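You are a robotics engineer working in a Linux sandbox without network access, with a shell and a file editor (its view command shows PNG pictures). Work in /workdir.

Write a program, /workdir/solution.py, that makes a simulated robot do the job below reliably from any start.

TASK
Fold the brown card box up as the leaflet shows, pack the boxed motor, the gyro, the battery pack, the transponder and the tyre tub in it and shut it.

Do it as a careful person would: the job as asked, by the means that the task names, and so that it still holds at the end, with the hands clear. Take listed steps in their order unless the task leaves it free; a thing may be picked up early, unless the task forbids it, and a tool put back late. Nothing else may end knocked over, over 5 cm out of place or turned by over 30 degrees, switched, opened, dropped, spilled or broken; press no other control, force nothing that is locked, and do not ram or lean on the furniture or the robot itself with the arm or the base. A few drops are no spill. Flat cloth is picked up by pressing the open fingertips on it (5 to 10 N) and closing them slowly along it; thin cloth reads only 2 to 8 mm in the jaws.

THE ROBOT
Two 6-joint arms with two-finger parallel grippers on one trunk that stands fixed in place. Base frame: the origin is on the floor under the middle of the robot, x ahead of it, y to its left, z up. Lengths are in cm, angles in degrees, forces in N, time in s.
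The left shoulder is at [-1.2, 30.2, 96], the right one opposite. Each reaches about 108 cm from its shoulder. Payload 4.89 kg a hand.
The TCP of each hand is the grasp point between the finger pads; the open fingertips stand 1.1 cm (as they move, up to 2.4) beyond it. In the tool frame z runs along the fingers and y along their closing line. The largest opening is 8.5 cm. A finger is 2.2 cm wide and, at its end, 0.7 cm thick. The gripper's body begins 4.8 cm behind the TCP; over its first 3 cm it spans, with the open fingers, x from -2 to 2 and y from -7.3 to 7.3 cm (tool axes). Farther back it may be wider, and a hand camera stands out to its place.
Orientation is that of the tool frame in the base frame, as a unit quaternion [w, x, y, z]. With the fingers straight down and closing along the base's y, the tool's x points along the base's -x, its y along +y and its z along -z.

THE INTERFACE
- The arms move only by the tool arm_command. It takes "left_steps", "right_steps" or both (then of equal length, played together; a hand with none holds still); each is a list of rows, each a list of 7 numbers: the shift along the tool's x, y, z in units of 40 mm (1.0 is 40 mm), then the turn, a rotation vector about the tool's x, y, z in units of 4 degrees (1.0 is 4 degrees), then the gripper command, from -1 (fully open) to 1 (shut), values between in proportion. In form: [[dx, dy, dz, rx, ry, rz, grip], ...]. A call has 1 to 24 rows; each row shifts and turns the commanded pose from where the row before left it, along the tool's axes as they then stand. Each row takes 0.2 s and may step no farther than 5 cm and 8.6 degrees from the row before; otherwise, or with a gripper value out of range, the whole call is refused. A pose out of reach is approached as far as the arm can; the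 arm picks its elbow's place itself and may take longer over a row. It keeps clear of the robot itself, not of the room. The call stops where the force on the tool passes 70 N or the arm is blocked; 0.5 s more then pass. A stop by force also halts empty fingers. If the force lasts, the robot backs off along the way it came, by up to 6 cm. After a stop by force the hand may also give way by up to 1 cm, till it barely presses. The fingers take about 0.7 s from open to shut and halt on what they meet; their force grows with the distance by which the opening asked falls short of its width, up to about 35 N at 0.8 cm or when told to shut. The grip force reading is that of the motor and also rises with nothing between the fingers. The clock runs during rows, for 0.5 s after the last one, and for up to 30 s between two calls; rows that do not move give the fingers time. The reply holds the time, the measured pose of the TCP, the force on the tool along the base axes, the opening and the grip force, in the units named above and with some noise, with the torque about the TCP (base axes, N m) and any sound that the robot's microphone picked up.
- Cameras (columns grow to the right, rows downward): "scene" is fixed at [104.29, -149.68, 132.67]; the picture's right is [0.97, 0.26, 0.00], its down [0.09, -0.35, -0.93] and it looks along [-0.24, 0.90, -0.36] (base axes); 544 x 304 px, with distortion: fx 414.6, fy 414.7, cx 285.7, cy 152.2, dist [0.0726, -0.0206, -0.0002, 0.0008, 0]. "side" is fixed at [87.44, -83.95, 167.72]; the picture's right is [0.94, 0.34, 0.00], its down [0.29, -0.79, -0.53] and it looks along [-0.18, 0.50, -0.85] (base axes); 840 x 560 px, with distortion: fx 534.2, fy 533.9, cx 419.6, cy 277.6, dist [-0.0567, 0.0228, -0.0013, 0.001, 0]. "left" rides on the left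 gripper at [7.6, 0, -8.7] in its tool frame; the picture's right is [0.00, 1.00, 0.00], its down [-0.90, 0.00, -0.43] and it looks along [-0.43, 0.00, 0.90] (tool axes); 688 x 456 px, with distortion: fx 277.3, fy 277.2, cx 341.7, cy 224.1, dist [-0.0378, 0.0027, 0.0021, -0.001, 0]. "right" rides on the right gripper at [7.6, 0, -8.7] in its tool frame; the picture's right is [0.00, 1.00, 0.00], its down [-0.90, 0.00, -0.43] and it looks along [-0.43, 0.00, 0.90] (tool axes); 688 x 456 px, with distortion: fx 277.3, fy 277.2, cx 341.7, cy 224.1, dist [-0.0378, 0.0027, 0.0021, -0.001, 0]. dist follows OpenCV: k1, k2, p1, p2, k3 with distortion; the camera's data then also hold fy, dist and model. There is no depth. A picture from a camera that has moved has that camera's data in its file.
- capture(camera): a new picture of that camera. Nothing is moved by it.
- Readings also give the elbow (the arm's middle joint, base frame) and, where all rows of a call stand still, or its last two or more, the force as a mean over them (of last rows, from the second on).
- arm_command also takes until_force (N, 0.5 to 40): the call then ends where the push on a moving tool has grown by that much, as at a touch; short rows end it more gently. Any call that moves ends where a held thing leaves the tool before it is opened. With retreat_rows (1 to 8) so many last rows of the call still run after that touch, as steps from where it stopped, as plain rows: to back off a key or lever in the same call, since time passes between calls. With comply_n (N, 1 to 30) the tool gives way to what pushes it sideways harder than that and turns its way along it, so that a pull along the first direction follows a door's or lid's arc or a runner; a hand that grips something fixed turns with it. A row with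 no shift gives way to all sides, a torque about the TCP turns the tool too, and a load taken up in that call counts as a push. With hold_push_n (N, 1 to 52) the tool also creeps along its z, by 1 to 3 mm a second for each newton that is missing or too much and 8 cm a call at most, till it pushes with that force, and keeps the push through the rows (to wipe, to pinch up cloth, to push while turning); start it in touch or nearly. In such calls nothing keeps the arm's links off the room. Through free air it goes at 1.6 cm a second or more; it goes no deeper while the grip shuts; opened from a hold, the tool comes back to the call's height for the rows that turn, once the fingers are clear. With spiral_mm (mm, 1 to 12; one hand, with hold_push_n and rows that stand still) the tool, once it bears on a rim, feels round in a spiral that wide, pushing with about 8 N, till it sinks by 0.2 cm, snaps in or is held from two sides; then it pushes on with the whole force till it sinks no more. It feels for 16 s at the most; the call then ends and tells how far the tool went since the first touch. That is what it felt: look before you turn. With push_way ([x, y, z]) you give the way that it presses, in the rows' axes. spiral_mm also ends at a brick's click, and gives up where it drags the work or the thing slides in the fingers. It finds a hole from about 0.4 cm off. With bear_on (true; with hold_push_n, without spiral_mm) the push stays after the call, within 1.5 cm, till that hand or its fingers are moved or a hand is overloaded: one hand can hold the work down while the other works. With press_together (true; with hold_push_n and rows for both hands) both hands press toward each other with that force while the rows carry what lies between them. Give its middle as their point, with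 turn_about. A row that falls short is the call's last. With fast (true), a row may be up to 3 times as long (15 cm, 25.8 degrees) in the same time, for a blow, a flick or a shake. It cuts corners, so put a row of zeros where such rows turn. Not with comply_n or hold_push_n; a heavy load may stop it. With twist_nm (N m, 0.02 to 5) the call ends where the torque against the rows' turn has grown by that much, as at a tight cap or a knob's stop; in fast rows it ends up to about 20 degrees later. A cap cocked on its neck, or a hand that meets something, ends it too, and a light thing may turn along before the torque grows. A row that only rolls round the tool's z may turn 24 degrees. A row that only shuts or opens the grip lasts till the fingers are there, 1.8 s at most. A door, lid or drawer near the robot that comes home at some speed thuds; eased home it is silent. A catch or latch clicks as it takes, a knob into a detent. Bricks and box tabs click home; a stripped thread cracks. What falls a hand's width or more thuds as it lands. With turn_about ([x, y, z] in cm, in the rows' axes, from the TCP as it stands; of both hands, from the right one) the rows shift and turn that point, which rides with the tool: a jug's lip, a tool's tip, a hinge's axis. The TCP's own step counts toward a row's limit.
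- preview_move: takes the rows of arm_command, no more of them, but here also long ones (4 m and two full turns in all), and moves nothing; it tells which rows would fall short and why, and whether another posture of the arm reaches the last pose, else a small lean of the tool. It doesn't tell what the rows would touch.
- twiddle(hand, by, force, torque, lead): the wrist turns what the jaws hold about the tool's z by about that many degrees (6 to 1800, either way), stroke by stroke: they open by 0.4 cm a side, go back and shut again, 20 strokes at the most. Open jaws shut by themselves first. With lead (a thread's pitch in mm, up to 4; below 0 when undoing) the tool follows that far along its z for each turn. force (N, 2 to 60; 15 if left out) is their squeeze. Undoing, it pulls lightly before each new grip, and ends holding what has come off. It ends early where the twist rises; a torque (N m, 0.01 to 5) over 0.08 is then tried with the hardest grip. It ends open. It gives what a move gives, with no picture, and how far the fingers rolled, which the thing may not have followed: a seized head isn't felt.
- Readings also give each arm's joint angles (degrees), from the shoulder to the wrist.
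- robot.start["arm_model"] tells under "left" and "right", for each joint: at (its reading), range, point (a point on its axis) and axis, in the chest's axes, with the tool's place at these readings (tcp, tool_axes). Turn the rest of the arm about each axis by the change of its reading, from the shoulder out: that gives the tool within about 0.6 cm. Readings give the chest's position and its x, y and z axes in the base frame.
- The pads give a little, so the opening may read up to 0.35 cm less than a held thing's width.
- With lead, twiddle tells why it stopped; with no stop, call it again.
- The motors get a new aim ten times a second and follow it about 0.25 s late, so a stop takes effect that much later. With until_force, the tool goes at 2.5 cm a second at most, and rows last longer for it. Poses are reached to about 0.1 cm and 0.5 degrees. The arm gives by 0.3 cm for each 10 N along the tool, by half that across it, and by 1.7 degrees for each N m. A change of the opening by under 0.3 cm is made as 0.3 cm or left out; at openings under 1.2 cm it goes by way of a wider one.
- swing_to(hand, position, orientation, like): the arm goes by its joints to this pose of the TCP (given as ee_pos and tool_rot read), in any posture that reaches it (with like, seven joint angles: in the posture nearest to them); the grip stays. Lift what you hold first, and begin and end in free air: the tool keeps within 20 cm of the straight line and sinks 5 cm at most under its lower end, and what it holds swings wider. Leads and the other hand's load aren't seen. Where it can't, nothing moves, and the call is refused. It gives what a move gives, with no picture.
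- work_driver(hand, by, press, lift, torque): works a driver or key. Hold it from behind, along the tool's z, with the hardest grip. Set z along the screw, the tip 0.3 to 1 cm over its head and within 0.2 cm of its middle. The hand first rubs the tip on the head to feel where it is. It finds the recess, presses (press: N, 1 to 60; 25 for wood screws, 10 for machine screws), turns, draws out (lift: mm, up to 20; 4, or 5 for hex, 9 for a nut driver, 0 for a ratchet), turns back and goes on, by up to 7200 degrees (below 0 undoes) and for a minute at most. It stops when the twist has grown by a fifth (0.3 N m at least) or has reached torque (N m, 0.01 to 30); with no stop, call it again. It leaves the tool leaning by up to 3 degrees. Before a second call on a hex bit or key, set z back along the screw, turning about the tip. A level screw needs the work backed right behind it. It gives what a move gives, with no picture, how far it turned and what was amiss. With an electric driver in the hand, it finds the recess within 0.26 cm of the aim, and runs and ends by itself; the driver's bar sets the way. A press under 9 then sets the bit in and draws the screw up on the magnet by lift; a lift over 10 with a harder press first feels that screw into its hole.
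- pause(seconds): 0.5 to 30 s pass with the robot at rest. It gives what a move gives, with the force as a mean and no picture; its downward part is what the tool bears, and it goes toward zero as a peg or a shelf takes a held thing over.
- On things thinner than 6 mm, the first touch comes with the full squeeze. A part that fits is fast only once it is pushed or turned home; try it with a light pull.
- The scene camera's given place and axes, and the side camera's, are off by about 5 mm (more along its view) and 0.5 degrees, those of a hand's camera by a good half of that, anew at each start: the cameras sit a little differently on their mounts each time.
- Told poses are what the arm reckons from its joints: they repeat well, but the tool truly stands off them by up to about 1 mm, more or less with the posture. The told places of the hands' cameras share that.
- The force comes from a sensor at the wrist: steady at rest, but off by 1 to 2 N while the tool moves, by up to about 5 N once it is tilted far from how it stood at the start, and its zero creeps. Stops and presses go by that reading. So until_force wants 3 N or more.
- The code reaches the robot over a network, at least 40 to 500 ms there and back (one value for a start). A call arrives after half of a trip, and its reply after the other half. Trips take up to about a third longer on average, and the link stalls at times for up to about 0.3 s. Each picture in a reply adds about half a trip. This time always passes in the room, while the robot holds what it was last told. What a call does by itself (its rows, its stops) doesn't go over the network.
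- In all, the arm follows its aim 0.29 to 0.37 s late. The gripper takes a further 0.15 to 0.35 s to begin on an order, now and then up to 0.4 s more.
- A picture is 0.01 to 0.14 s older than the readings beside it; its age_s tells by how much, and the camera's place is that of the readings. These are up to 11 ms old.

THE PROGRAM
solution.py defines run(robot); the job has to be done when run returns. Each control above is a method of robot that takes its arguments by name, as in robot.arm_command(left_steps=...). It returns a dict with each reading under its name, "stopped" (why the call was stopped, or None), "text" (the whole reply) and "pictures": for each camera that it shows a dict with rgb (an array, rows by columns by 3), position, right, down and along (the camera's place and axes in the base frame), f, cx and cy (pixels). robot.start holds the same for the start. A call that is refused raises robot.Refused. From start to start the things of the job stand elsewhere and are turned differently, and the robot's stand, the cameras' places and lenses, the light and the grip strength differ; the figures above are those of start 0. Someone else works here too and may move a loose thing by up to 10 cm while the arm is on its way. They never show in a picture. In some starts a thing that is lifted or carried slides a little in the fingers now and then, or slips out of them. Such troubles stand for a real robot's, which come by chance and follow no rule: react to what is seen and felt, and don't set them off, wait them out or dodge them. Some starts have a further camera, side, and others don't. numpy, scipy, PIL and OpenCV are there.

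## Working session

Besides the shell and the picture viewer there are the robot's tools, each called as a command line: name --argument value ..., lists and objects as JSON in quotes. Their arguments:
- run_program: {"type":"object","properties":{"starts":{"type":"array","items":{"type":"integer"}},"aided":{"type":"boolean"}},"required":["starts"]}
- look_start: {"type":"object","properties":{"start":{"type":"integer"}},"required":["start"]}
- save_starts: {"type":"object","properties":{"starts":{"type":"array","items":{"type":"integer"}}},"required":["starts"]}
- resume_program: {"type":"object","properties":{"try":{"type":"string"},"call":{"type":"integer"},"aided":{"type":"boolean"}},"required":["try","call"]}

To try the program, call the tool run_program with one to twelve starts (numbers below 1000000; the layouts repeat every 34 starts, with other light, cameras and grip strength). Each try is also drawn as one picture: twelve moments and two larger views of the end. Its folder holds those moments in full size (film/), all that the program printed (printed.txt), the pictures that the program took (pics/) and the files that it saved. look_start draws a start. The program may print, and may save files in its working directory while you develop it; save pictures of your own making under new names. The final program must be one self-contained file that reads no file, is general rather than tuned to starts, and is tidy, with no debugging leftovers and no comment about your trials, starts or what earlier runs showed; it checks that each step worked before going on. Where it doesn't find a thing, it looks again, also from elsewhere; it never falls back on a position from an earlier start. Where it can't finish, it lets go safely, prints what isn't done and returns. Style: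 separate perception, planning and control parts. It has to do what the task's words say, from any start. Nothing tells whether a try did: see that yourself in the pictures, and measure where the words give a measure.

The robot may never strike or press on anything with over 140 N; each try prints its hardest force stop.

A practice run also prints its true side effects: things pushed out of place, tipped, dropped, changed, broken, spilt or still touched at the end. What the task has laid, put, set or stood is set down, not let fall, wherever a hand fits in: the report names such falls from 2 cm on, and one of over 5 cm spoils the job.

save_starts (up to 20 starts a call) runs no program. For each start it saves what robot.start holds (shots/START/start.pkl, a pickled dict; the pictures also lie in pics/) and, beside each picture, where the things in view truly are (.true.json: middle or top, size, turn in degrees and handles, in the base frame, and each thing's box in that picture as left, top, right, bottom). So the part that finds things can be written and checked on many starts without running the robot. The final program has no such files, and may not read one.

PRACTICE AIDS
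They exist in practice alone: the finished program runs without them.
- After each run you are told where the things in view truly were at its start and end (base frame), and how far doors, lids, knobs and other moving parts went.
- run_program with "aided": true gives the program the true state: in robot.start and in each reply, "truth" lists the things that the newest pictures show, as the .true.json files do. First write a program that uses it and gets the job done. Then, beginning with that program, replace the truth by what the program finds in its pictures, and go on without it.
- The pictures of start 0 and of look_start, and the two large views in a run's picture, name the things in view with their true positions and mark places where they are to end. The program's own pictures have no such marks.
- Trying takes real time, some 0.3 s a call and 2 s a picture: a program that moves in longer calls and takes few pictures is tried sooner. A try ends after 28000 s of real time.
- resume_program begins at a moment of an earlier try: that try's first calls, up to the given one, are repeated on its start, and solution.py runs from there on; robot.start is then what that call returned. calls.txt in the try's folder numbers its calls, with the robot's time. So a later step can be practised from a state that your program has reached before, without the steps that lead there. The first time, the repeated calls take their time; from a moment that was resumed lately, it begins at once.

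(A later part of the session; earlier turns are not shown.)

```bash
cd /workdir; cat src/e_strokes.py src/f_planning.py
```

```text
# ======================================================================================
# Planning: the strokes that fold the card, in the box's frame
# ======================================================================================

RAMP = 6.0
ROW_TIME, SETTING_TIME = 0.2, 2.6
FREE_HEIGHT = 10.0


def dwell(point, seconds=0.8):
    """The hand stays at the point till the fingers have followed, or a crease has taken its set."""
    return [point] * round(seconds / ROW_TIME)


class Crease:
    """The upright plane across a crease, with coordinates (out from the crease, up from the table)."""

    def __init__(self, name, length):
        self.origin, self.outward, self.length = PANELS[name].hinge * (1, 1, 0), PANELS[name].outward, length

    def face(self, angle, radius):
        """The point of the panel's outer face at this radius."""
        return np.array([radius * cos(angle) + CREASE_HEIGHT * sin(angle),
                         CREASE_HEIGHT * (1 - cos(angle)) + radius * sin(angle)])

    def pad(self, point, lean=RAMP, width=OPEN, finger=1):
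        """The end of the outer (1) or inner (-1) finger's pad at a point, with the hand leaning outward."""
        return fingertip_at(self.origin + point[0] * self.outward + point[1] * Z,
                            -Z * cos(lean) - self.outward * sin(lean), self.outward, width, finger)

    def shut_fingers(self, point, lean):
        """The middle of the shut fingers' end at a point, with their flat side toward the crease."""
        return fingertip_at(self.origin + point[0] * self.outward + point[1] * Z,
                            -Z * cos(lean) - self.outward * sin(lean), np.cross(self.outward, Z), 0.0)

    def lift(self, bite=0.4, to=52.0):
        """The pad, pressed on the edge that lies on the table, takes it up by friction; then it leaves the edge."""
        angles = np.linspace(0, to, 9)[1:]
        return ([self.pad(self.face(angle, self.length - depth)) for angle, depth in zip(angles, [bite] + [0.5] * 7)],
                [self.pad(self.face(angle, self.length + 0.9)) for angle in (to - 10, to / 2)])

    def behind(self, angle, lean=RAMP, width=OPEN, ahead=0.2, overlap=1.4):
        """The pad lies behind the raised panel: at first on its edge, then with its end on the face."""
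        if angle >= 90 - lean:
            return self.pad(self.face(angle, self.length - overlap), lean, width)
        point = self.face(angle, self.length) - overlap * np.array([sin(lean), cos(lean)]) - (ahead, 0)
        return self.pad((point[0], max(point[1], 0.25 + 0.8 * sin(lean))), lean, width)

    def push_over(self, to):
        """The pad pushes the raised panel over and lets it spring back."""
        def behind(angle):
            return self.behind(angle, width=np.interp(angle, (90, 120), (OPEN, 4.0)))

        over = [behind(angle) for angle in np.linspace(10, to, int(to / 8))]
        back = [behind(angle) for angle in np.linspace(to, 60, 6)[1:]]
        clear = self.pad(self.face(55, self.length + 1.0))
        return [self.behind(10, ahead=-0.8), *over, *dwell(over[-1], SETTING_TIME), *back, clear, clear.shifted(6 * Z)]


def ear_stroke(side, end, to=163.0):
    """One finger backs the side while the other sweeps the ear round and pinches it to the side."""
    sign, way = SIDES[side], ENDS[end]
    reach, height = 3.8, 3.2
    apex = np.array([sign * (SIDE_X + 0.25), way * EAR_Y, height])

    def jaws(angle, off=0.0, wider=0.0):
        half = (180 - angle) / 2
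        inside = -sign * X * sin(half) - way * Y * cos(half)
        depth = reach * cos(half) - PAD_HALF_WIDTH - CREASE_HEIGHT * sin(half) - off
        return fingertip_at(apex + depth * inside, -Z, np.cross(Z, inside),
                            min(OPEN, 2 * reach * sin(half) + CARD * cos(half) + wider))

    start = jaws(0, off=3.4)
    sweep = [jaws(angle) for angle in np.linspace(0, to, 17)]
    back = [jaws(angle) for angle in (135, 110)] + [jaws(90, off=0.6, wider=2.5)]
    rise = (FREE_HEIGHT - height) * Z
    return [start.shifted(rise), start, *sweep, *dwell(sweep[-1], SETTING_TIME), *back, back[-1].shifted(rise)]


FRONT_CREASE = Crease("front", TOP_Y - WALL_Y + CREASE_HEIGHT)


def roll_over_stroke():
    """One finger stands the front wall up, the other turns the inner wall down over the ears; both pinch it home."""
    wall = TOP_Y - WALL_Y

    def jaws(roll):
        outer = FRONT_CREASE.face(90, wall - np.interp(roll, (90, 165), (1.2, 3.2)))
        crease = (CREASE_HEIGHT + wall) * Y[:2] + (INNER_Y - TOP_Y) * heading(90 + min(roll, 90))[:2]
        span = crease + FRONT_CREASE.face(90 + roll, np.interp(roll, (120, 180), (3.7, 3.2))) - (0, CREASE_HEIGHT) - outer
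        return FRONT_CREASE.pad(outer, bearing((-span[0], span[1])), np.linalg.norm(span))

    start = FRONT_CREASE.behind(10, 30, ahead=-2.0)
    stand_up = [FRONT_CREASE.behind(angle, np.interp(angle, (40, 88), (30, 48)), overlap=1.2)
                for angle in np.linspace(10, 88, 10)]
    deep = [FRONT_CREASE.pad(point, lean, width) for point, lean, width in (
        ((0.35, 2.6), 8, 4.4), ((0.35, 2.3), 0, 4.6), ((0.35, 0.85), 0, 4.6), ((0.15, 0.85), 0, 2.8),
        ((0.15, 0.9), 0, 1.6), ((0.15, 0.9), 0, 1.0))]
    return [start, *stand_up, *(jaws(roll) for roll in (55, *range(70, 151, 10))),
            *itertools.chain(*map(dwell, deep)), *dwell(deep[-1].opened(0.0))]


BACK_CREASE = Crease("back", FLAP_Y - WALL_Y + CREASE_HEIGHT)


def lid_point(back, lid, radius):
    """The point of the lid's outer face at this radius from its crease, in the plane of the back crease."""
    return (LID_Y - WALL_Y) * heading(back)[:2] + BACK_CREASE.face(back + lid, radius)


def on_lid(back, lid, radius, off=0.0, lean=50.0):
    """The open hand leans back, with the end of its upper finger on the lid."""
    angle = back + lid
    off += FINGER_THICKNESS * max(0.0, sin(angle + lean))
    return BACK_CREASE.pad(lid_point(back, lid, radius) + off * heading(angle - 90)[:2], lean,
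                           np.interp(angle, (16, 70), (0.0, OPEN)), finger=-1)


def astride_lid(lid):
    """One finger backs the upright back wall while the other bears on the lid."""
    behind = BACK_CREASE.face(90, WALL_HEIGHT - 1.1)
    radii = np.linspace(6, 9, 31)
    spans = np.array([lid_point(90, lid, radius) - behind for radius in radii])
    span = [np.interp(OPEN, np.linalg.norm(spans, axis=1), part) for part in spans.T]
    return BACK_CREASE.pad(behind, bearing((-span[0], span[1])))


def lower_lid_stroke(to=55.0):
    start = on_lid(12, 2, 12.8, off=1.0)
    rise = [on_lid(back, 4, 12.6) for back in np.linspace(16, 86, 8)]
    over = [on_lid(90, lid, radius) for lid, radius in ((10, 11.0), (20, 9.2), (30, 7.7), (38, 7.6))]
    return [start.shifted(5 * Y + 9 * Z), start.shifted(3 * Y + Z), start, *rise, *over, astride_lid(46), astride_lid(to)]


def flap_point(back, lid, flap, radius):
    """The point of the flap's outer face at this radius from its crease, in the plane of the back crease."""
    return ((LID_Y - WALL_Y) * heading(back) + (FLAP_Y - LID_Y) * heading(back + lid))[:2] + BACK_CREASE.face(
        back + lid + flap, radius)


def lid_lift_stroke(flap, to=55.0):
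    """The fingers take the lid by its flap and lift it, a little taut, so that the back crease gives."""
    def holding(angle, width=0.0):
        slope = angle + flap - 0.2 * angle
        tip = (FLAP_Y - WALL_Y + min(0.12, angle / 30)) * heading(angle) + 1.8 * heading(slope)
        return fingertip_at(BACK_CREASE.origin + tip[0] * Y + (tip[1] + CREASE_HEIGHT) * Z,
                            -Y * cos(slope) - Z * sin(slope), Y, width)

    rest = sprung_back(to)
    return [holding(0, 4.0).drawn_back(5.0).shifted(4 * Z), holding(0, 4.0).drawn_back(4.0), holding(0, 4.0),
            *dwell(holding(0)), *(holding(angle) for angle in np.linspace(0, to, 8)), holding((to + rest) / 2),
            holding(rest), *dwell(holding(rest, 4.0)), holding(rest, 4.0).drawn_back(6.0)]


def on_flap(lid, flap, radius, lean=15.0, off=0.0):
    """The shut fingers, leaning forward, with their inner edge on the flap's outer face."""
    edge = flap_point(90, lid, flap, radius) + off * heading(lid + flap)[:2]
    return FRONT_CREASE.shut_fingers(np.array([-2 * WALL_Y - edge[0], edge[1]]) + PAD_HALF_WIDTH * heading(-lean)[:2], lean)


def tuck_strokes(lean):
    """The paths of the hand that lowers the lid and, in step, of that which leaves the front wall to tuck the flap in."""
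    hold = FRONT_CREASE.shut_fingers((0.1, 5.5), lean)
    ready, tucked = on_flap(66, 42, 3.3, lean, off=0.7), on_flap(77, 100, 2.1, lean)
    waiting, away = ready.shifted(-3 * Y), tucked.shifted(3 * Z - 5 * Y)
    shares = np.linspace(0.25, 1, 4)
    pairs = [(55, hold), (55, hold.shifted(0.6 * Z)), (55, hold.shifted(Z - 5 * Y)), (55, waiting), (60, waiting),
             (67, waiting), (67, ready)]
    pairs += [(67, on_flap(66, flap, radius, lean)) for flap, radius in zip(np.linspace(53, 103, 6), np.linspace(3.3, 2.8, 6))]
    pairs += [(67 + 12 * share, on_flap(66 + 11 * share, 103 - 3 * share, 2.8 - 0.7 * share, lean)) for share in shares]
    pairs += [(79 + 6 * share, tucked.shifted(-2 * share ** 2 * Y)) for share in shares]
    pairs += [(lid, away) for lid in (85, 88, 94, 94)]
    lid_path = [astride_lid(lid) for lid, _ in pairs] + [astride_lid(92).shifted(0.6 * Y + up * Z) for up in (0.6, 6)]
    return lid_path, [point for _, point in pairs] + [away] * 2


@dataclass(eq=False)
class Step:
    """A step of the leaflet: one hand holds a panel down while the other folds another with the stroke.

    passes are folds that the card goes through on the way, and result those at which it comes to rest.
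    With a crease, the panel is first lifted off the table by its edge, under a push of press.
    """
    title: str
    panel: str
    stroke: list
    passes: list
    result: dict
    held: str = "floor"
    crease: Crease = None
    press: float = 9.0
    wide: float = 0.8
    pace: float = 0.6

    @cached_property
    def path(self):
        if not self.crease:
            return self.stroke
        return [*(self.crease.pad((self.crease.length + self.wide, height)) for height in (FREE_HEIGHT, 0.7)),
                *itertools.chain(*self.crease.lift()), *self.stroke]


def leaflet_steps():
    def edge_fold(title, name, length, to, result, **options):
        crease = Crease(name, length)
        return Step(title, name, crease.push_over(to), [{name: angle} for angle in (0, 90, min(to, 155))], result,
                    crease=crease, **options)

    steps = [edge_fold(f"fold the {side} side up", side, SIDE_EDGE - SIDE_X, 166,
                       {side: 79, **{f"{side} {end} ear": -22 for end in ENDS}}) for side in SIDES]
    for end, side in itertools.product(ENDS, SIDES):
        ear = f"{side} {end} ear"
        steps.append(Step(f"turn the {ear} in", ear, ear_stroke(side, end),
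                          [{side: 88, ear: angle} for angle in (0, 90, 130, 163)], {ear: 89}, pace=0.5))
    steps += [
        edge_fold("crease the top of the front wall", "top", INNER_END - TOP_Y, 156, {"top": 78}, press=6.0),
        Step("roll the front wall over the ears", "front", roll_over_stroke(),
             [{"front": front, "top": top, "inner": inner} for front, top, inner in ((50, 78, 0), (90, 80, 4), (90, 90, 50))],
             dict.fromkeys(("front", "top", "inner", *SIDES), 90), crease=FRONT_CREASE, press=10.0, wide=3.0, pace=0.5)]
    steps += [edge_fold(f"fold the {side} wing up", f"{side} wing", WING_EDGE - WING_X, 178, {f"{side} wing": 92}, held="lid")
              for side in SIDES]
    return steps + [
        edge_fold("fold the flap up", "flap", FLAP_END - FLAP_Y, 110, {"flap": 56}, held="lid"),
        Step("raise the lid", "back", lid_lift_stroke(56), [{"back": angle} for angle in (0, 30, 55)],
             {"back": 18, "lid": 2, "flap": 52}, pace=1.2)]


FOLDING = leaflet_steps()
LOCKING = next(step for step in FOLDING if "inner" in step.result)
SHUTTING = Step("shut the box", "lid", lower_lid_stroke(), [], {"back": 90, "lid": 92, "flap": 88}, pace=0.8)
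HOLD_SPOTS = {"floor": list(itertools.product((-5, 0, 5), (-3.5, 0, 3.5))),
              "lid": list(itertools.product((-4, 0, 4), (16, 19, 22)))}
# ======================================================================================
# Planning: which hand does what, and how it gets there
# ======================================================================================

ENOUGH_ROOM = 2.5
LEAST_ROOM = 0.6
HOLD_APPROACH = 9.0


@dataclass
class Sweep:
    """A path of one arm with the space that it takes."""
    hand: str
    path: list
    balls: tuple
    room: float


def sweep_of(room, hand, path, step=2.5, angle=12.0):
    """The sweep of a path, or None if the arm cannot follow it."""
    fine = refined(path, step, angle)
    joints = joints_for(hand, [point.place for point in fine])
    if np.isnan(joints).any() or (len(fine) > 1 and np.abs(np.diff(joints, axis=0)).max() > 60):
        return None
    balls = arm_balls(hand, joints, [point.width for point in fine])
    return Sweep(hand, path, balls, room.clearance(balls).min())


def balls_at(hand, points):
    return arm_balls(hand, joints_for(hand, [point.place for point in points], slack=8.0),
                     [point.width for point in points])


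def joined(*groups):
    """Several groups of balls as one posture."""
    return (np.concatenate([centres.reshape(-1, 3) for centres, _ in groups])[None],
            np.concatenate([np.tile(radii, len(centres)) for centres, radii in groups]))


def thinned(balls, spacing=2.0):
    """The postures that differ from the last kept one by more than spacing."""
    centres, radii = balls
    kept = [centres[0]]
    for posture in centres[1:]:
        if all(np.abs(posture - earlier).max() > spacing for earlier in kept):
            kept.append(posture)
    return np.array(kept), radii + spacing / 4


@cache
def holds_on(panel):
    """Shut fingers standing on spots of the panel and leaning every way, with their spots and what each costs."""
    holds, spots = [], HOLD_SPOTS[panel]
    leans = [(0, way) for way in (0, 45)] + list(itertools.product((18, 32, 45), range(0, 360, 30)))
    for spot, (lean, way), roll in itertools.product(spots, leans, (0, 90, 180, 270)):
        along = -Z * cos(lean) - heading(way) * sin(lean)
        corner = (FINGER_THICKNESS if roll % 180 else PAD_HALF_WIDTH) * sin(lean)
        point = fingertip_at(np.array([*spot, CARD + corner]), along, turn(along, roll) @ heading(way + 90), 0.0)
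        holds.append((point.place, (*spot, 0), lean / (56 if roll % 180 else 90) + 0.04 * np.hypot(*(spot - np.mean(spots, 0)))))
    return [np.array(column) for column in zip(*holds)]


def hold_room(room, hand, places, blocks, work):
    """The clearance of each holding pose, on the card and above it, from all that is about."""
    least = np.full(len(places), -np.inf)
    raised = places.copy()
    raised[:, 2, 3] += HOLD_APPROACH
    low, high = joints_for(hand, places), joints_for(hand, raised)
    fine = np.flatnonzero(np.abs(low - high).max(1) < 40)
    if len(fine):
        balls = arm_balls(hand, low[fine], 0.0)
        least[fine] = np.minimum.reduce([room.clearance(balls), room.clearance(arm_balls(hand, high[fine], 0.0)),
                                         block_clearance(balls, blocks) + 1.0])
        fine = fine[least[fine] > LEAST_ROOM]
    if len(fine):
        least[fine] = np.minimum(least[fine], ball_clearance(arm_balls(hand, low[fine], 0.0), thinned(work.balls)))
    return least


def placed(path, place, rolled=False):
    return [(point.rolled() if rolled else point).moved(place) for point in path]


@dataclass
class Teamwork:
    """The hand that works a step, which way round it does, and where the other holds; all in the box's frame.

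    together holds the paths, by hand, on which both go on afterwards, if any; balls are the space that they take.
    """
    hand: str
    rolled: bool
    hold: Waypoint
    balls: tuple
    together: dict = None


def plan_fold(room, box, step):
    """Shares a fold out between the hands, or None."""
    works = [(sweep_of(room, hand, placed(step.path, box.place, rolled)), rolled) for hand in HANDS for rolled in (False, True)]
    works = sorted((pair for pair in works if pair[0] and pair[0].room > LEAST_ROOM), key=lambda pair: -pair[0].room)
    blocks = [block for folds in step.passes for block in box.folded(folds).blocks(without=(step.held,))]
    places, spots, costs = holds_on(step.held)
    best = (-np.inf, None)
    on_table = room.inside(carry(box.place, spots)) > 2.5
    for work, rolled in works:
        least = hold_room(room, other(work.hand), box.place @ places, blocks, work)
        scores = np.where(on_table & (least > LEAST_ROOM), 2 * np.minimum(least, min(work.room, ENOUGH_ROOM)) - costs, -np.inf)
        if scores.max() > best[0]:
            hold = Waypoint(places[scores.argmax()], 0.0)
            taken = joined(work.balls, balls_at(other(work.hand), [hold.moved(box.place)]))
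            best = (scores.max(), Teamwork(work.hand, rolled, hold, taken))
    return best[1]


def plan_shutting(room, box):
    """Shares the shutting out between the hands, or None."""
    best = (LEAST_ROOM, None)
    for lean in (25, 15, 35):
        lid_path, flap_path = tuck_strokes(lean)
        hold = flap_path[0]
        lid_path, flap_path = refined_together([[SHUTTING.path[0], *SHUTTING.path, *lid_path],
                                                [hold.shifted(HOLD_APPROACH * Z), *[hold] * len(SHUTTING.path), *flap_path]], 3, 12)
        for hand, rolled, turned in itertools.product(HANDS, (False, True), (False, True)):
            first = sweep_of(room, hand, placed(lid_path, box.place, rolled), 9, 30)
            second = first and sweep_of(room, other(hand), placed(flap_path, box.place, turned), 9, 30)
            if second:
                apart = min(ball_clearance((one[None], first.balls[1]), (two[None], second.balls[1]))[0]
                            for one, two in zip(first.balls[0], second.balls[0]))
                score = min(first.room, second.room, apart, ENOUGH_ROOM) - abs(lean - 25) / 30
                if score > best[0]:
                    paths = [placed(path, np.eye(4), way) for path, way in zip(tuck_strokes(lean), (rolled, turned))]
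                    best = (score, Teamwork(hand, rolled, paths[1][0], joined(first.balls, second.balls),
                                            dict(zip((hand, other(hand)), paths))))
    return best[1]


def plan_step(room, box, step):
    return plan_shutting(room, box) if step is SHUTTING else plan_fold(room, box, step)


def plan_travel(room, hand, start, goal, blocks, other_balls=None):
    """A path through free air from one waypoint to another, or None."""
    ends = joints_for(hand, [start.place, goal.place], slack=8.0)
    if np.isnan(ends).any():
        return None
    widths, blocks = (start.width, goal.width), [*blocks, room.slab()]

    def free_room(joints):
        least = np.inf
        for width in set(widths):
            balls = arm_balls(hand, joints, width)
            least = np.minimum(least, np.minimum(room.clearance(balls), block_clearance(balls, blocks)))
            if other_balls:
                least = np.minimum(least, ball_clearance(balls, other_balls))
        return least

    def leg(first, last):
        return np.linspace(first, last, 2 + int((np.abs(last - first) * (1, 1, 1, 0.5, 0.5, 0.3)).max() / 1.5))

    at_ends = free_room(ends) - 0.15

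    def is_free(joints):
        away = np.abs(joints[:, None] - ends).max(2)
        return (free_room(joints) >= np.minimum(ENOUGH_ROOM, (at_ends + 0.04 * away).min(1))).all()

    def routes():
        yield []
        for rise in (6, 12, 20, 30):
            tops = joints_for(hand, [shifted(point.place, rise * Z) for point in (start, goal)])
            yield from ([tops[0]], [tops[1]], list(tops))
        random = np.random.default_rng(0)
        for spread in np.repeat((12, 25, 40), 60):
            detours = ends + (0, -spread / 2, 0, 0, 0, 0) + random.normal(size=(2, 6)) * spread * (1, 0.7, 0.7, 1, 0.7, 1)
            detours = np.clip(detours, JOINT_LOW + 3, JOINT_HIGH - 8)
            yield from ([detours.mean(0)], list(detours))

    for between in routes():
        stops = [ends[0], *between, ends[1]]
        if np.isnan(stops).any() or (between and free_room(np.array(between)).min() < ENOUGH_ROOM):
            continue
        joints = np.concatenate([leg(first, last) for first, last in zip(stops, stops[1:])])
        places = arm_chain(hand, joints)[-1]
        if not np.isnan(joints_for(hand, places, slack=8.0)).any() and is_free(joints):
            path = [start]
            for place in places[:-1]:
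                length, turned = gap(path[-1].place, place)
                if length > 2.4 or turned > 4.5:
                    path.append(Waypoint(place, goal.width))
            return path[1:] + [goal]
    return None


def rest_places(room, hand, start, work):
    """Poses for a hand that is not needed, clear of the other's work, the best first."""
    joints = np.array([(swivel, lift, elbow, lift + elbow, 90, 0) for swivel in range(-70, 60, 10) for lift, elbow in (
        (-25, 120), (-15, 105), (0, 90), (-25, 105), (-35, 125), (-30, 95), (-15, 80), (-40, 110))], float)
    balls, places = arm_balls(hand, joints, OPEN), arm_chain(hand, joints)[-1]
    least = np.minimum(3 * room.clearance(balls), ball_clearance(balls, thinned(work, 4.0)))
    order = np.argsort(np.linalg.norm(places[:, :3, 3] - start.place[:3, 3], axis=1) / 8 - np.minimum(least, 15))
    return [Waypoint(places[index], start.width) for index in order if least[index] > ENOUGH_ROOM][:6]


def view_places(room, hand, start, target, distance, blocks, wide=None, unlike=()):
    """Poses from which the hand's camera sees the target past its fingers, with their costs, the best first.

    wide is the direction that the long side of the picture should have, if any; unlike holds poses to keep away from.
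    """
    leans = [(0, 0), *itertools.product((15, 30, 45, 58), range(0, 360, 30))]
    places, costs = [], []
    for (lean, way), roll in itertools.product(leans, range(0, 360, 30)):
        sight = -Z * cos(lean) - heading(way) * sin(lean)
        rotation = frame(sight, heading(roll)) @ turn(Y, CLEAR_SIGHT)
        places.append(pose(target - distance * sight - rotation @ CAMERA_PLACE, rotation))
        costs.append(lean / 20 + (0 if wide is None else 4 * (1 - np.dot(wide, rotation[:, 1]) ** 2)))
    joints = joints_for(hand, places, slack=-4.0)
    fine = np.flatnonzero(np.isfinite(joints[:, 0]))
    if not len(fine):
        return []
    balls = arm_balls(hand, joints[fine], OPEN)
    fine = fine[np.minimum(room.clearance(balls), block_clearance(balls, blocks)) > 2 * ENOUGH_ROOM]
    views = [(costs[index] + gap(start.place, places[index])[1] / 150
              + sum(max(0.0, 100 - gap(place, places[index])[1]) / 25
                    + 15 * max(0.0, place[:3, 2] @ places[index][:3, 2] - cos(45)) for place in unlike),
              Waypoint(places[index], start.width)) for index in fine]
    return sorted(views, key=lambda view: view[0])


def sight_balls(view, target):
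    """Balls that cover what a camera at this pose needs free to see the target."""
    eye = carry(view.place, CAMERA_PLACE)
    return np.linspace(eye, target, 6)[None], np.linspace(4, 14, 6)
```

```bash
cd /workdir; cat src/f_planning_places.py src/g_control.py
```

```text
# ======================================================================================
# Planning: where the box and the parts go
# ======================================================================================

PART_REACH = 3.0
SLOTS = [(-1.3, 3.4), (4.0, 3.4), (-1.3, -2.4), (4.0, -2.4)]
ROUND_SLOT = (-5.8, 0.3)


def clear_of_fixtures(room, box, places):
    """For each place, how far the card would keep from the leaflet and the wall."""
    rim = box.at(np.eye(4)).rim()[::2]
    return block_clearance((rim @ np.swapaxes(places[:, :3, :3], 1, 2) + places[:, None, :3, 3], 0.0), room.fixtures())


def lies_safely(room, places):
    """For each place, whether the box's floor and lid would lie well on the table."""
    return np.min([room.inside(places[:, :3] @ (0, y, 0, 1)) for y in (-WALL_Y, LID_Y, (LID_Y + FLAP_Y) / 2)], 0) > 4.0


def ease_of(room, places, path):
    """For each place of the box, how much room and joint travel the better hand has left along the path."""
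    keys = path[::max(1, len(path) // 9)] + path[-1:]
    best = np.full(len(places), -np.inf)
    for hand, rolled in itertools.product(HANDS, (False, True)):
        poses = places[:, None] @ np.array([point.place for point in placed(keys, np.eye(4), rolled)])
        joints = joints_for(hand, poses.reshape(-1, 4, 4)).reshape(len(places), len(keys), 6)
        fine = np.flatnonzero(np.isfinite(joints).all((1, 2)) & (np.ptp(joints[..., 5], axis=1) < 200) & (best < 5))
        if len(fine):
            balls = arm_balls(hand, joints[fine].reshape(-1, 6), np.tile([point.width for point in keys], len(fine)))
            travel = np.minimum(joints[fine] - JOINT_LOW, JOINT_HIGH - joints[fine]).min((1, 2))
            best[fine] = np.maximum(best[fine], np.minimum(room.clearance(balls).reshape(len(fine), -1).min(1), travel / 4))
    return best


def plan_steps(room, box, steps, hitches):
    """The space that the hands take for all the steps, or None if one of them cannot be done here.

    hitches counts how often each step could not be done at other places; the likeliest to fail are tried first.
    """
    boxes = dict(zip(steps, itertools.accumulate(steps, lambda before, step: before.folded(step.result), initial=box)))
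    taken = []
    for step in sorted(steps, key=lambda step: -hitches[step]):
        team = plan_step(room, boxes[step], step)
        if team is None:
            hitches[step] += 1
            return None
        taken.append(team.balls)
    return joined(*taken)


def plan_place(room, box, steps):
    """A place for the box with room for the steps, not far from where it is, and the space that they take; or None."""
    facing = bearing(box.place[:3, 0]) - bearing(room.table[:3, 0])
    grid = np.array(list(itertools.product(np.arange(14.0, 84, 2), np.arange(6.0, 28, 1.5), facing + np.arange(-65, 66, 5))))
    places = np.array([box.place, *(moved_on_table(room.table, change) for change in grid)])
    costs = np.r_[-1.0, (np.linalg.norm(places[1:, :3, 3] - box.place[:3, 3], axis=1) + np.abs(grid[:, 2] - facing) / 2) / 25]
    places, costs = (column[lies_safely(room, places)] for column in (places, costs))
    ease = np.minimum(clear_of_fixtures(room, box, places), 5.0)
    for path in [step.path for step in steps[::-1]] + (list(tuck_strokes(25)) if SHUTTING in steps else []):
        places, costs, ease = (column[ease > LEAST_ROOM + 0.4] for column in (places, costs, ease))
        ease = np.minimum(ease, ease_of(room, places, path))
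    tried, hitches = [], Counter()
    for place in (places[index] for index in np.argsort(costs - ease) if ease[index] > LEAST_ROOM + 0.4):
        if len(tried) < 50 and all(max(np.divide(gap(place, earlier), (3, 7))) > 1 for earlier in tried):
            tried.append(place)
            taken = plan_steps(room, box.at(place), steps, hitches)
            if taken:
                return place, taken
    return None


def is_locked(box):
    return box.folds.get("inner", 0) > 45


def finger_turn(start, end):
    """Card that is slid by pressing on it lags behind the fingers, so they turn farther than it should."""
    return np.clip(2.2 * turn_between(start, end)[2], -50, 50)


def plan_route(room, box, goal):
    """Places along which the box slides to the goal, drawn away from the leaflet on the way if need be.

    Card that is slid by pressing on it turns only while it moves, so it goes to and fro if the way is short.
    """
    along, back = room.table[:3, :2].T
    missing = abs(finger_turn(box.place, goal)) / 1.5 - gap(box.place, goal)[0]
    strokes = 0 if is_locked(box) else int(max(0.0, missing) / 10 + 0.8)
    shares = np.linspace(0, 1, 4 * max(strokes, 2) + 1)
    sway = np.copysign(3.0, (goal - box.place)[:3, 3] @ along) * sin(360 * strokes * shares)
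    routes = [np.array([shifted(blend(box.place, goal, share), aside * along - detour * sin(180 * share ** 0.6) * back)
                        for share, aside in zip(shares, sway)]) for detour in (0, 3, 6)]
    return max(routes, key=lambda route: min(clear_of_fixtures(room, box, route[1:]).min(), 1.0)
               - 9 * (not lies_safely(room, route[1:]).all()))


def slide_paths(box, route):
    """Paths of a hand that takes the box along the route: by its front wall, or else by pressing on its floor."""
    if is_locked(box):
        grip = FRONT_CREASE.pad((0.15, 2.8), 0, 1.0).opened(3.0)
        return [[(grip.rolled() if rolled else grip).moved(place) for place in route] for rolled in (False, True)]
    angles = np.linspace(-0.5, 0.5, len(route)) * finger_turn(route[0], route[-1])
    return [[fingertip_at(place[:3, 3] + CARD * Z, -Z, turn(Z, start + angle) @ box.place[:3, 0], OPEN)
             for place, angle in zip(route, angles)] for start in range(0, 360, 180 if box.folds else 45)]


def plan_slide(room, box, route):
    """The sweep of the hand that slides the box, from above its start to above its end, or None."""
    sweeps = [sweep_of(room, hand, [path[0].shifted(HOLD_APPROACH * Z), *path, path[-1].shifted(HOLD_APPROACH * Z)])
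              for path in slide_paths(box, route) for hand in HANDS]
    return max((sweep for sweep in sweeps if sweep and sweep.room > LEAST_ROOM), key=lambda sweep: sweep.room, default=None)


def card_balls(box, places):
    """Balls that cover the card at these places."""
    dots = box.at(np.eye(4)).dots()
    return np.array([carry(place, dots) for place in places]), np.full(len(dots), 1.5)


def room_around(points, taken):
    """How far a part at each of the points would keep from the space taken."""
    points, (centres, radii) = np.reshape(points, (-1, 1, 3)) + Z, joined(taken)
    low = centres[0, :, 2] - radii < points[..., 2].max() + 8
    return ball_clearance((points, np.array([PART_REACH])), (centres[:, low], radii[low]))


def parking_places(room, start, taken, others):
    """Free places on the table, with their costs, where a hand can take a part from straight above."""
    spots = carry(room.table, list(itertools.product(np.arange(5.0, 96, 2), np.arange(5.0, 46, 2), [0])))
    free = np.minimum(room_around(spots, taken), block_clearance((spots[:, None], PART_REACH), room.fixtures()))
    for place in others:
        free = np.minimum(free, np.linalg.norm(spots - place[:3, 3], axis=1) - 2 * PART_REACH)
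    upright = np.array([pose(spot) for spot in spots])
    ease = np.min([ease_of(room, upright, [fingertip_at(up * Z, -Z, closing, 5.0) for up in (0.5, 9)]) for closing in (X, Y)], 0)
    costs = np.linalg.norm(spots - start[:3, 3], axis=1) / 25 - np.minimum(free, 5.0) - 0.3 * np.minimum(ease, 3.0)
    picked = []
    for index in np.argsort(costs):
        if free[index] > 1.5 and ease[index] > LEAST_ROOM and len(picked) < 8 and all(
                np.linalg.norm(spots[index] - spots[earlier]) > 4 for earlier in picked):
            picked.append(index)
    return [(costs[index] + abs(angle) / 200, pose(spots[index], turn(Z, angle) @ start[:3, :3]))
            for index in picked for angle in range(-135, 181, 45)]


def slot_places(box, part):
    """The places in the box for a part, with their costs."""
    if part.is_round:
        return [(0.0, box.place @ pose((*ROUND_SLOT, CARD), turn(Z, angle))) for angle in range(0, 360, 30)]
    return [(0.0, box.place @ pose((*slot, CARD), turn(Z, angle))) for slot in SLOTS for angle in (90, 270)]


def grasps_on(part):
    """The ways to hold a part, in its frame, with their costs."""
    grasps = []
    for angle, lean in itertools.product(range(0, 360, 30 if part.is_round else 90), (0, 15, -15, 30, -30, 44, -44, 56, -56)):
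        ahead, width = heading(angle + 90), part.size[1 if angle % 180 else 0]
        tip = (0.75 + 0.8 * abs(sin(lean))) * Z + 0.8 * sin(lean) * ahead
        grasps.append((abs(lean) / 30 + (width > part.size[1]), fingertip_at(tip, ahead * sin(lean) - Z * cos(lean), heading(angle), width)))
    return grasps


@dataclass
class Transfer:
    """A hand's grasp on a part, in the part's frame, and how it takes the part from start to goal."""
    part: Part
    hand: str
    grasp: Waypoint
    spare: float
    start: np.ndarray
    goal: np.ndarray
    height: float = 0.0

    def approach(self):
        around = self.grasp.moved(self.start).opened(self.grasp.width + self.spare)
        return [around.drawn_back(4.0).shifted(5 * Z), around.drawn_back(1.0).shifted(2.5 * Z), around]

    def carriage(self):
        ends = [self.grasp.moved(place) for place in (self.start, self.goal)]
        return [ends[0], *(end.shifted(self.height * Z) for end in ends), ends[1]]

    def retreat(self):
        loose = self.grasp.moved(self.goal).opened(self.grasp.width + 0.9)
        return [loose, loose.shifted(HOLD_APPROACH * Z)]


def plan_transfer(room, part, start, goals, blocks):
    """The cheapest way to take the part from start to one of the goals, which come with costs; or None."""
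    def is_clear(hand, path, loaded=None):
        sweep = sweep_of(room, hand, path, 2.0)
        if not sweep or sweep.room < LEAST_ROOM or block_clearance(sweep.balls, blocks).min() < -0.3:
            return False
        if loaded is None:
            return True
        corners = carry(np.linalg.inv(loaded.place), part.corners)
        high = np.array([carry(point.place, corners) for point in refined(path[1:3], 1.0, 12)])
        return block_clearance((high, 0.0), blocks + room.fixtures()).min() > 1.8

    takes = []
    for hand, (cost, grasp) in itertools.product(HANDS, grasps_on(part)):
        for spare in (2.6, 1.4):
            if is_clear(hand, Transfer(part, hand, grasp, spare, start, None).approach()):
                takes.append((cost - spare / 2, hand, grasp, spare))
                break
    footprint = np.concatenate([part.corners, part.corners / 2]) + 0.8 * Z
    goals = [(cost, goal) for cost, goal in goals if block_clearance((carry(goal, footprint)[None], 0.0), blocks)[0] > 0.1]
    choices = [(cost + more + gap(start, goal)[1] / 300, Transfer(part, hand, grasp, spare, start, goal))
               for cost, hand, grasp, spare in takes for more, goal in goals]
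    for _, transfer in sorted(choices, key=lambda choice: choice[0])[:1500]:
        if is_clear(transfer.hand, transfer.retreat()):
            for height in (5.0, 8.5, 13.0, 18.0, 23.0):
                transfer.height = height
                if is_clear(transfer.hand, transfer.carriage(), transfer.grasp):
                    return transfer
    return None
# ======================================================================================
# Control
# ======================================================================================

MOST_ROWS = 24
HOLD_FORCE, SLIDE_FORCE = 30.0, 15.0
STIFFNESS = 23.0
NARROWEST_PART = 1.4


class Arms:
    """Moves the arms along waypoints and keeps track of what they were told."""

    def __init__(self, robot):
        self.robot = robot
        self.readings = dict(robot.start)
        self.aim = {hand: Waypoint(self.place(hand), min(OPEN, self.width(hand))) for hand in HANDS}

    def place(self, hand):
        w, x, y, z = self.readings[f"{hand}_tool_rot"]
        return pose(self.readings[f"{hand}_ee_pos"], Rotation.from_quat([x, y, z, w]).as_matrix())

    def width(self, hand):
        return self.readings[f"{hand}_width"]

    def force(self, hand):
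        return np.array(self.readings[f"{hand}_force"], float)

    def balls(self, hand):
        angles = self.readings[f"{hand}_joint angles"]
        return arm_balls(hand, np.array([[*angles[:2], *angles[3:]]], float), self.aim[hand].width)

    def look(self, camera):
        reply = self.robot.capture(camera=camera)
        self.readings.update(reply)
        return reply["pictures"][camera]

    @staticmethod
    def row(start, end):
        shift = start.place[:3, :3].T @ (end.place[:3, 3] - start.place[:3, 3]) / 4
        return [*map(float, shift), *map(float, turn_between(start.place, end.place) / 4),
                float(np.clip(1 - 2 * end.width / OPEN, -1, 1))]

    def move(self, paths, step=4.5, angle=8.0, wait=0, until=None):
        """The hands follow their paths in step, then wait so many rows; with until, returns whether they met something."""
        options = {"until_force": until} if until else {}
        paths = {hand: [*path, *path[-1:] * wait] for hand, path in paths.items()}
        while all(paths.values()):
            paths = dict(zip(paths, refined_together([[self.aim[hand], *path] for hand, path in paths.items()], step, angle)))
            rows = {f"{hand}_steps": [self.row(*leg) for leg in zip(path, path[1:MOST_ROWS + 1])] for hand, path in paths.items()}
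            reply = self.robot.arm_command(**rows, **options)
            self.readings.update(reply)
            stopped, short = reply["stopped"] or "", "out of reach" in reply["text"]
            last = min([len(*list(rows.values())[:1]), *map(int, re.findall(r"row (\d+)", stopped)[:1])])
            for hand, path in paths.items():
                self.aim[hand] = Waypoint(self.place(hand), path[last].width) if stopped or short else path[last]
            if stopped and len(paths) == 1:
                self.take_up_aim(other(*paths))
            if until and stopped and "left the tool" not in stopped:
                return True
            if short or (stopped and "left the tool" not in stopped):
                raise Trouble(stopped or "a pose was out of reach")
            paths = {hand: path[last + (not stopped):] for hand, path in paths.items()}
        return False

    def follow(self, hand, path, **options):
        return self.move({hand: path}, **options)

    def take_up_aim(self, hand):
        """A stop makes both hands forget their aims; this gives the bystander its aim and its push back."""
        aim, self.aim[hand] = self.aim[hand], Waypoint(self.place(hand), self.aim[hand].width)
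        if gap(aim.place, self.place(hand))[0] > 0.25:
            self.follow(hand, [aim], step=0.6, wait=1)

    def settle(self, hand):
        """In free air: takes out what the hand stands off its aim, and returns the force that it reads."""
        aim = self.aim[hand]
        self.aim[hand] = Waypoint(self.place(hand), aim.width)
        self.follow(hand, [aim], wait=2)
        return self.force(hand)

    def grip(self, hand, width, wait=3):
        self.follow(hand, [self.aim[hand].opened(width)], wait=wait)

    def press(self, hand, way, force, unloaded, most=1.8):
        """Moves the aim along way till the hand pushes with this force."""
        moved = 0.0
        for _ in range(5):
            missing = force + np.dot(self.force(hand) - unloaded, way)
            if abs(missing) < 0.08 * force + 1:
                return True
            further = min(missing / STIFFNESS, most - moved)
            moved += further
            self.follow(hand, [self.aim[hand].shifted(further * way)], step=0.3, wait=3)
        return False


class Hands:
    """Brings the hands to their work without touching anything on the way."""

    def __init__(self, arms, room):
        self.arms, self.room = arms, room
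        self.hold = None

    def try_travel(self, hand, goal, blocks):
        self.arms.aim[hand] = Waypoint(self.arms.place(hand), self.arms.aim[hand].width)
        path = plan_travel(self.room, hand, self.arms.aim[hand], goal, blocks, self.arms.balls(other(hand)))
        if path:
            self.arms.follow(hand, path, wait=2)
        return path is not None

    def make_way(self, hand, work, blocks):
        """Takes a hand that is not needed out of the space that the other will work in, if it can."""
        if self.hold and self.hold[0] == hand:
            self.let_go()
        return any(self.try_travel(hand, place, blocks) for place in rest_places(self.room, hand, self.arms.aim[hand], work))

    def reach(self, hand, path, blocks, keep_free=None):
        """Brings the hand to the start of a path, with the other arm out of the way; returns whether it could."""
        if self.hold and self.hold[0] == hand:
            self.let_go()
        work = balls_at(hand, refined(path, 2.5, 12))
        if keep_free:
            work = joined(work, keep_free)
        if ball_clearance(self.arms.balls(other(hand)), work).min() < ENOUGH_ROOM:
            if not self.make_way(other(hand), work, blocks):
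                return False
        if self.try_travel(hand, path[0], blocks):
            return True
        way = [self.arms.aim[hand], *(plan_travel(self.room, hand, self.arms.aim[hand], path[0], blocks) or [])]
        return (len(way) > 1 and self.make_way(other(hand), joined(work, balls_at(hand, way)), blocks)
                and self.try_travel(hand, path[0], blocks))

    def go_to_view(self, target, distance, blocks, hands=HANDS, wide=None, unlike=()):
        """Takes a camera to where it sees the target, from another side than the unlike views; returns its hand."""
        self.let_go()
        choices = []
        for hand in hands:
            bystander = self.arms.balls(other(hand))
            for cost, view in view_places(self.room, hand, self.arms.aim[hand], target, distance, blocks, wide, unlike)[:4]:
                choices.append((cost + (ball_clearance(bystander, sight_balls(view, target))[0] < ENOUGH_ROOM), hand, view))
        for _, hand, view in sorted(choices, key=lambda choice: choice[0]):
            if self.reach(hand, [view], blocks, sight_balls(view, target)):
                return hand
        return None

    def bring(self, hand, path, blocks):
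        if not self.reach(hand, path, blocks):
            raise Trouble(f"the {hand} arm has no free way")

    def bear_down(self, hand, point, force):
        """Comes down from above the point and presses on it."""
        self.arms.follow(hand, [point.shifted(0.8 * Z)], step=2.5, wait=2)
        unloaded = self.arms.settle(hand)
        self.arms.follow(hand, [point.shifted(-0.6 * force / STIFFNESS * Z)], step=0.4, wait=3)
        if not self.arms.press(hand, -Z, force, unloaded):
            raise Trouble(f"the {hand} hand does not bear on the card")

    def take_hold(self, hand, point):
        self.hold = (hand, point)
        self.bear_down(hand, point, HOLD_FORCE)

    def let_go(self):
        if self.hold:
            (hand, point), self.hold = self.hold, None
            self.arms.follow(hand, [point.shifted(0.5 * Z)], step=0.5)
            self.arms.follow(hand, [point.shifted(HOLD_APPROACH * Z)], step=2.5)

    def lift_edge(self, hand, crease, place, rolled, press):
        """Feels for the flat panel's edge and lifts it; returns the box's place as the edge was felt."""
        def go(points, **options):
            self.arms.follow(hand, placed(points, place, rolled), **options)

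        def pushed():
            return np.dot(self.arms.force(hand) - unloaded, outward)

        outward, edge = place[:3, :3] @ crease.outward, crease.pad((crease.length, 0))
        inside = self.room.inside(carry(place, crease.origin + crease.length * crease.outward))
        height = np.interp(inside, (-1.3, -0.9, 0.9, 1.3), (-0.2, 0.1, 0.1, -0.04))
        go([crease.pad((crease.length + 0.8, 0.7))], step=1.0, wait=2)
        unloaded = self.arms.settle(hand)
        go([crease.pad((crease.length + 0.5, height))], step=0.3, wait=3)
        height += max(0.0, (self.arms.force(hand) - unloaded)[2] - 2) / 30
        go([crease.pad((crease.length - 0.1, height))], step=0.15, wait=3)
        if not self.arms.press(hand, -outward, press, unloaded, most=1.0):
            raise Trouble("the finger does not meet the card's edge")
        felt = np.dot((self.arms.aim[hand].place - edge.moved(place).place)[:3, 3], outward) + pushed() / STIFFNESS
        place = shifted(place, felt * outward)
        rise, leave = crease.lift(press / STIFFNESS)
        go(rise, step=0.3, wait=2)
        lifted = pushed() > 0.35 * press
        go(leave, step=1.0)
        if not lifted:
            raise Trouble("the edge slipped off the finger")
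        return place

    def take_part(self, transfer):
        hand, arms = transfer.hand, self.arms
        if arms.follow(hand, transfer.approach(), step=1.0, wait=1, until=7):
            raise Trouble(f"the fingers met something beside the {transfer.part.name}")
        arms.grip(hand, 0.0, wait=4)
        if not NARROWEST_PART < arms.width(hand) < transfer.grasp.width + 0.8:
            raise Trouble(f"the fingers did not close on the {transfer.part.name}")

    def carry_part(self, hand, path):
        self.arms.follow(hand, [point.opened(0.0) for point in path], step=2.0, angle=6, wait=2)
        if self.arms.width(hand) < NARROWEST_PART:
            raise Trouble("the part slipped out of the fingers")

    def set_down(self, hand, point):
        """Lowers the part till it stands and lets go, unless it meets something well above the point."""
        arms, point = self.arms, point.opened(0.0)
        if not arms.follow(hand, [point.shifted(0.9 * Z)], step=1.0, wait=2, until=6):
            arms.follow(hand, [point.shifted(-0.7 * Z)], step=0.15, wait=1, until=4)
        if (arms.place(hand) - point.place)[2, 3] > 1.4:
            raise Trouble("the part's place is not free")
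        arms.grip(hand, arms.width(hand) + 1.0)
        arms.follow(hand, [arms.aim[hand].shifted(HOLD_APPROACH * Z)], step=1.5, wait=2)

    def withdraw(self):
        """Lets go of the card, and lifts both hands clear of the table."""
        for hand in sorted(HANDS, key=lambda hand: bool(self.hold) and hand == self.hold[0]):
            if self.hold and hand == self.hold[0]:
                self.let_go()
                continue
            width = self.arms.width(hand)
            if width > self.arms.aim[hand].width + 0.15:
                self.arms.grip(hand, min(OPEN, width + 1.5))
            start = self.arms.aim[hand]
            rise = self.room.top + 1.5 * FREE_HEIGHT - start.place[2, 3]
            for by in (rise, rise / 2) if rise > 0 else ():
                path = [start.drawn_back(min(by, 2.0)), start.drawn_back(min(by, 2.0)).shifted(by * Z)]
                sweep = sweep_of(self.room, hand, path)
                if sweep and sweep.room > 0:
                    self.arms.follow(hand, path, step=1.5)
                    break
```

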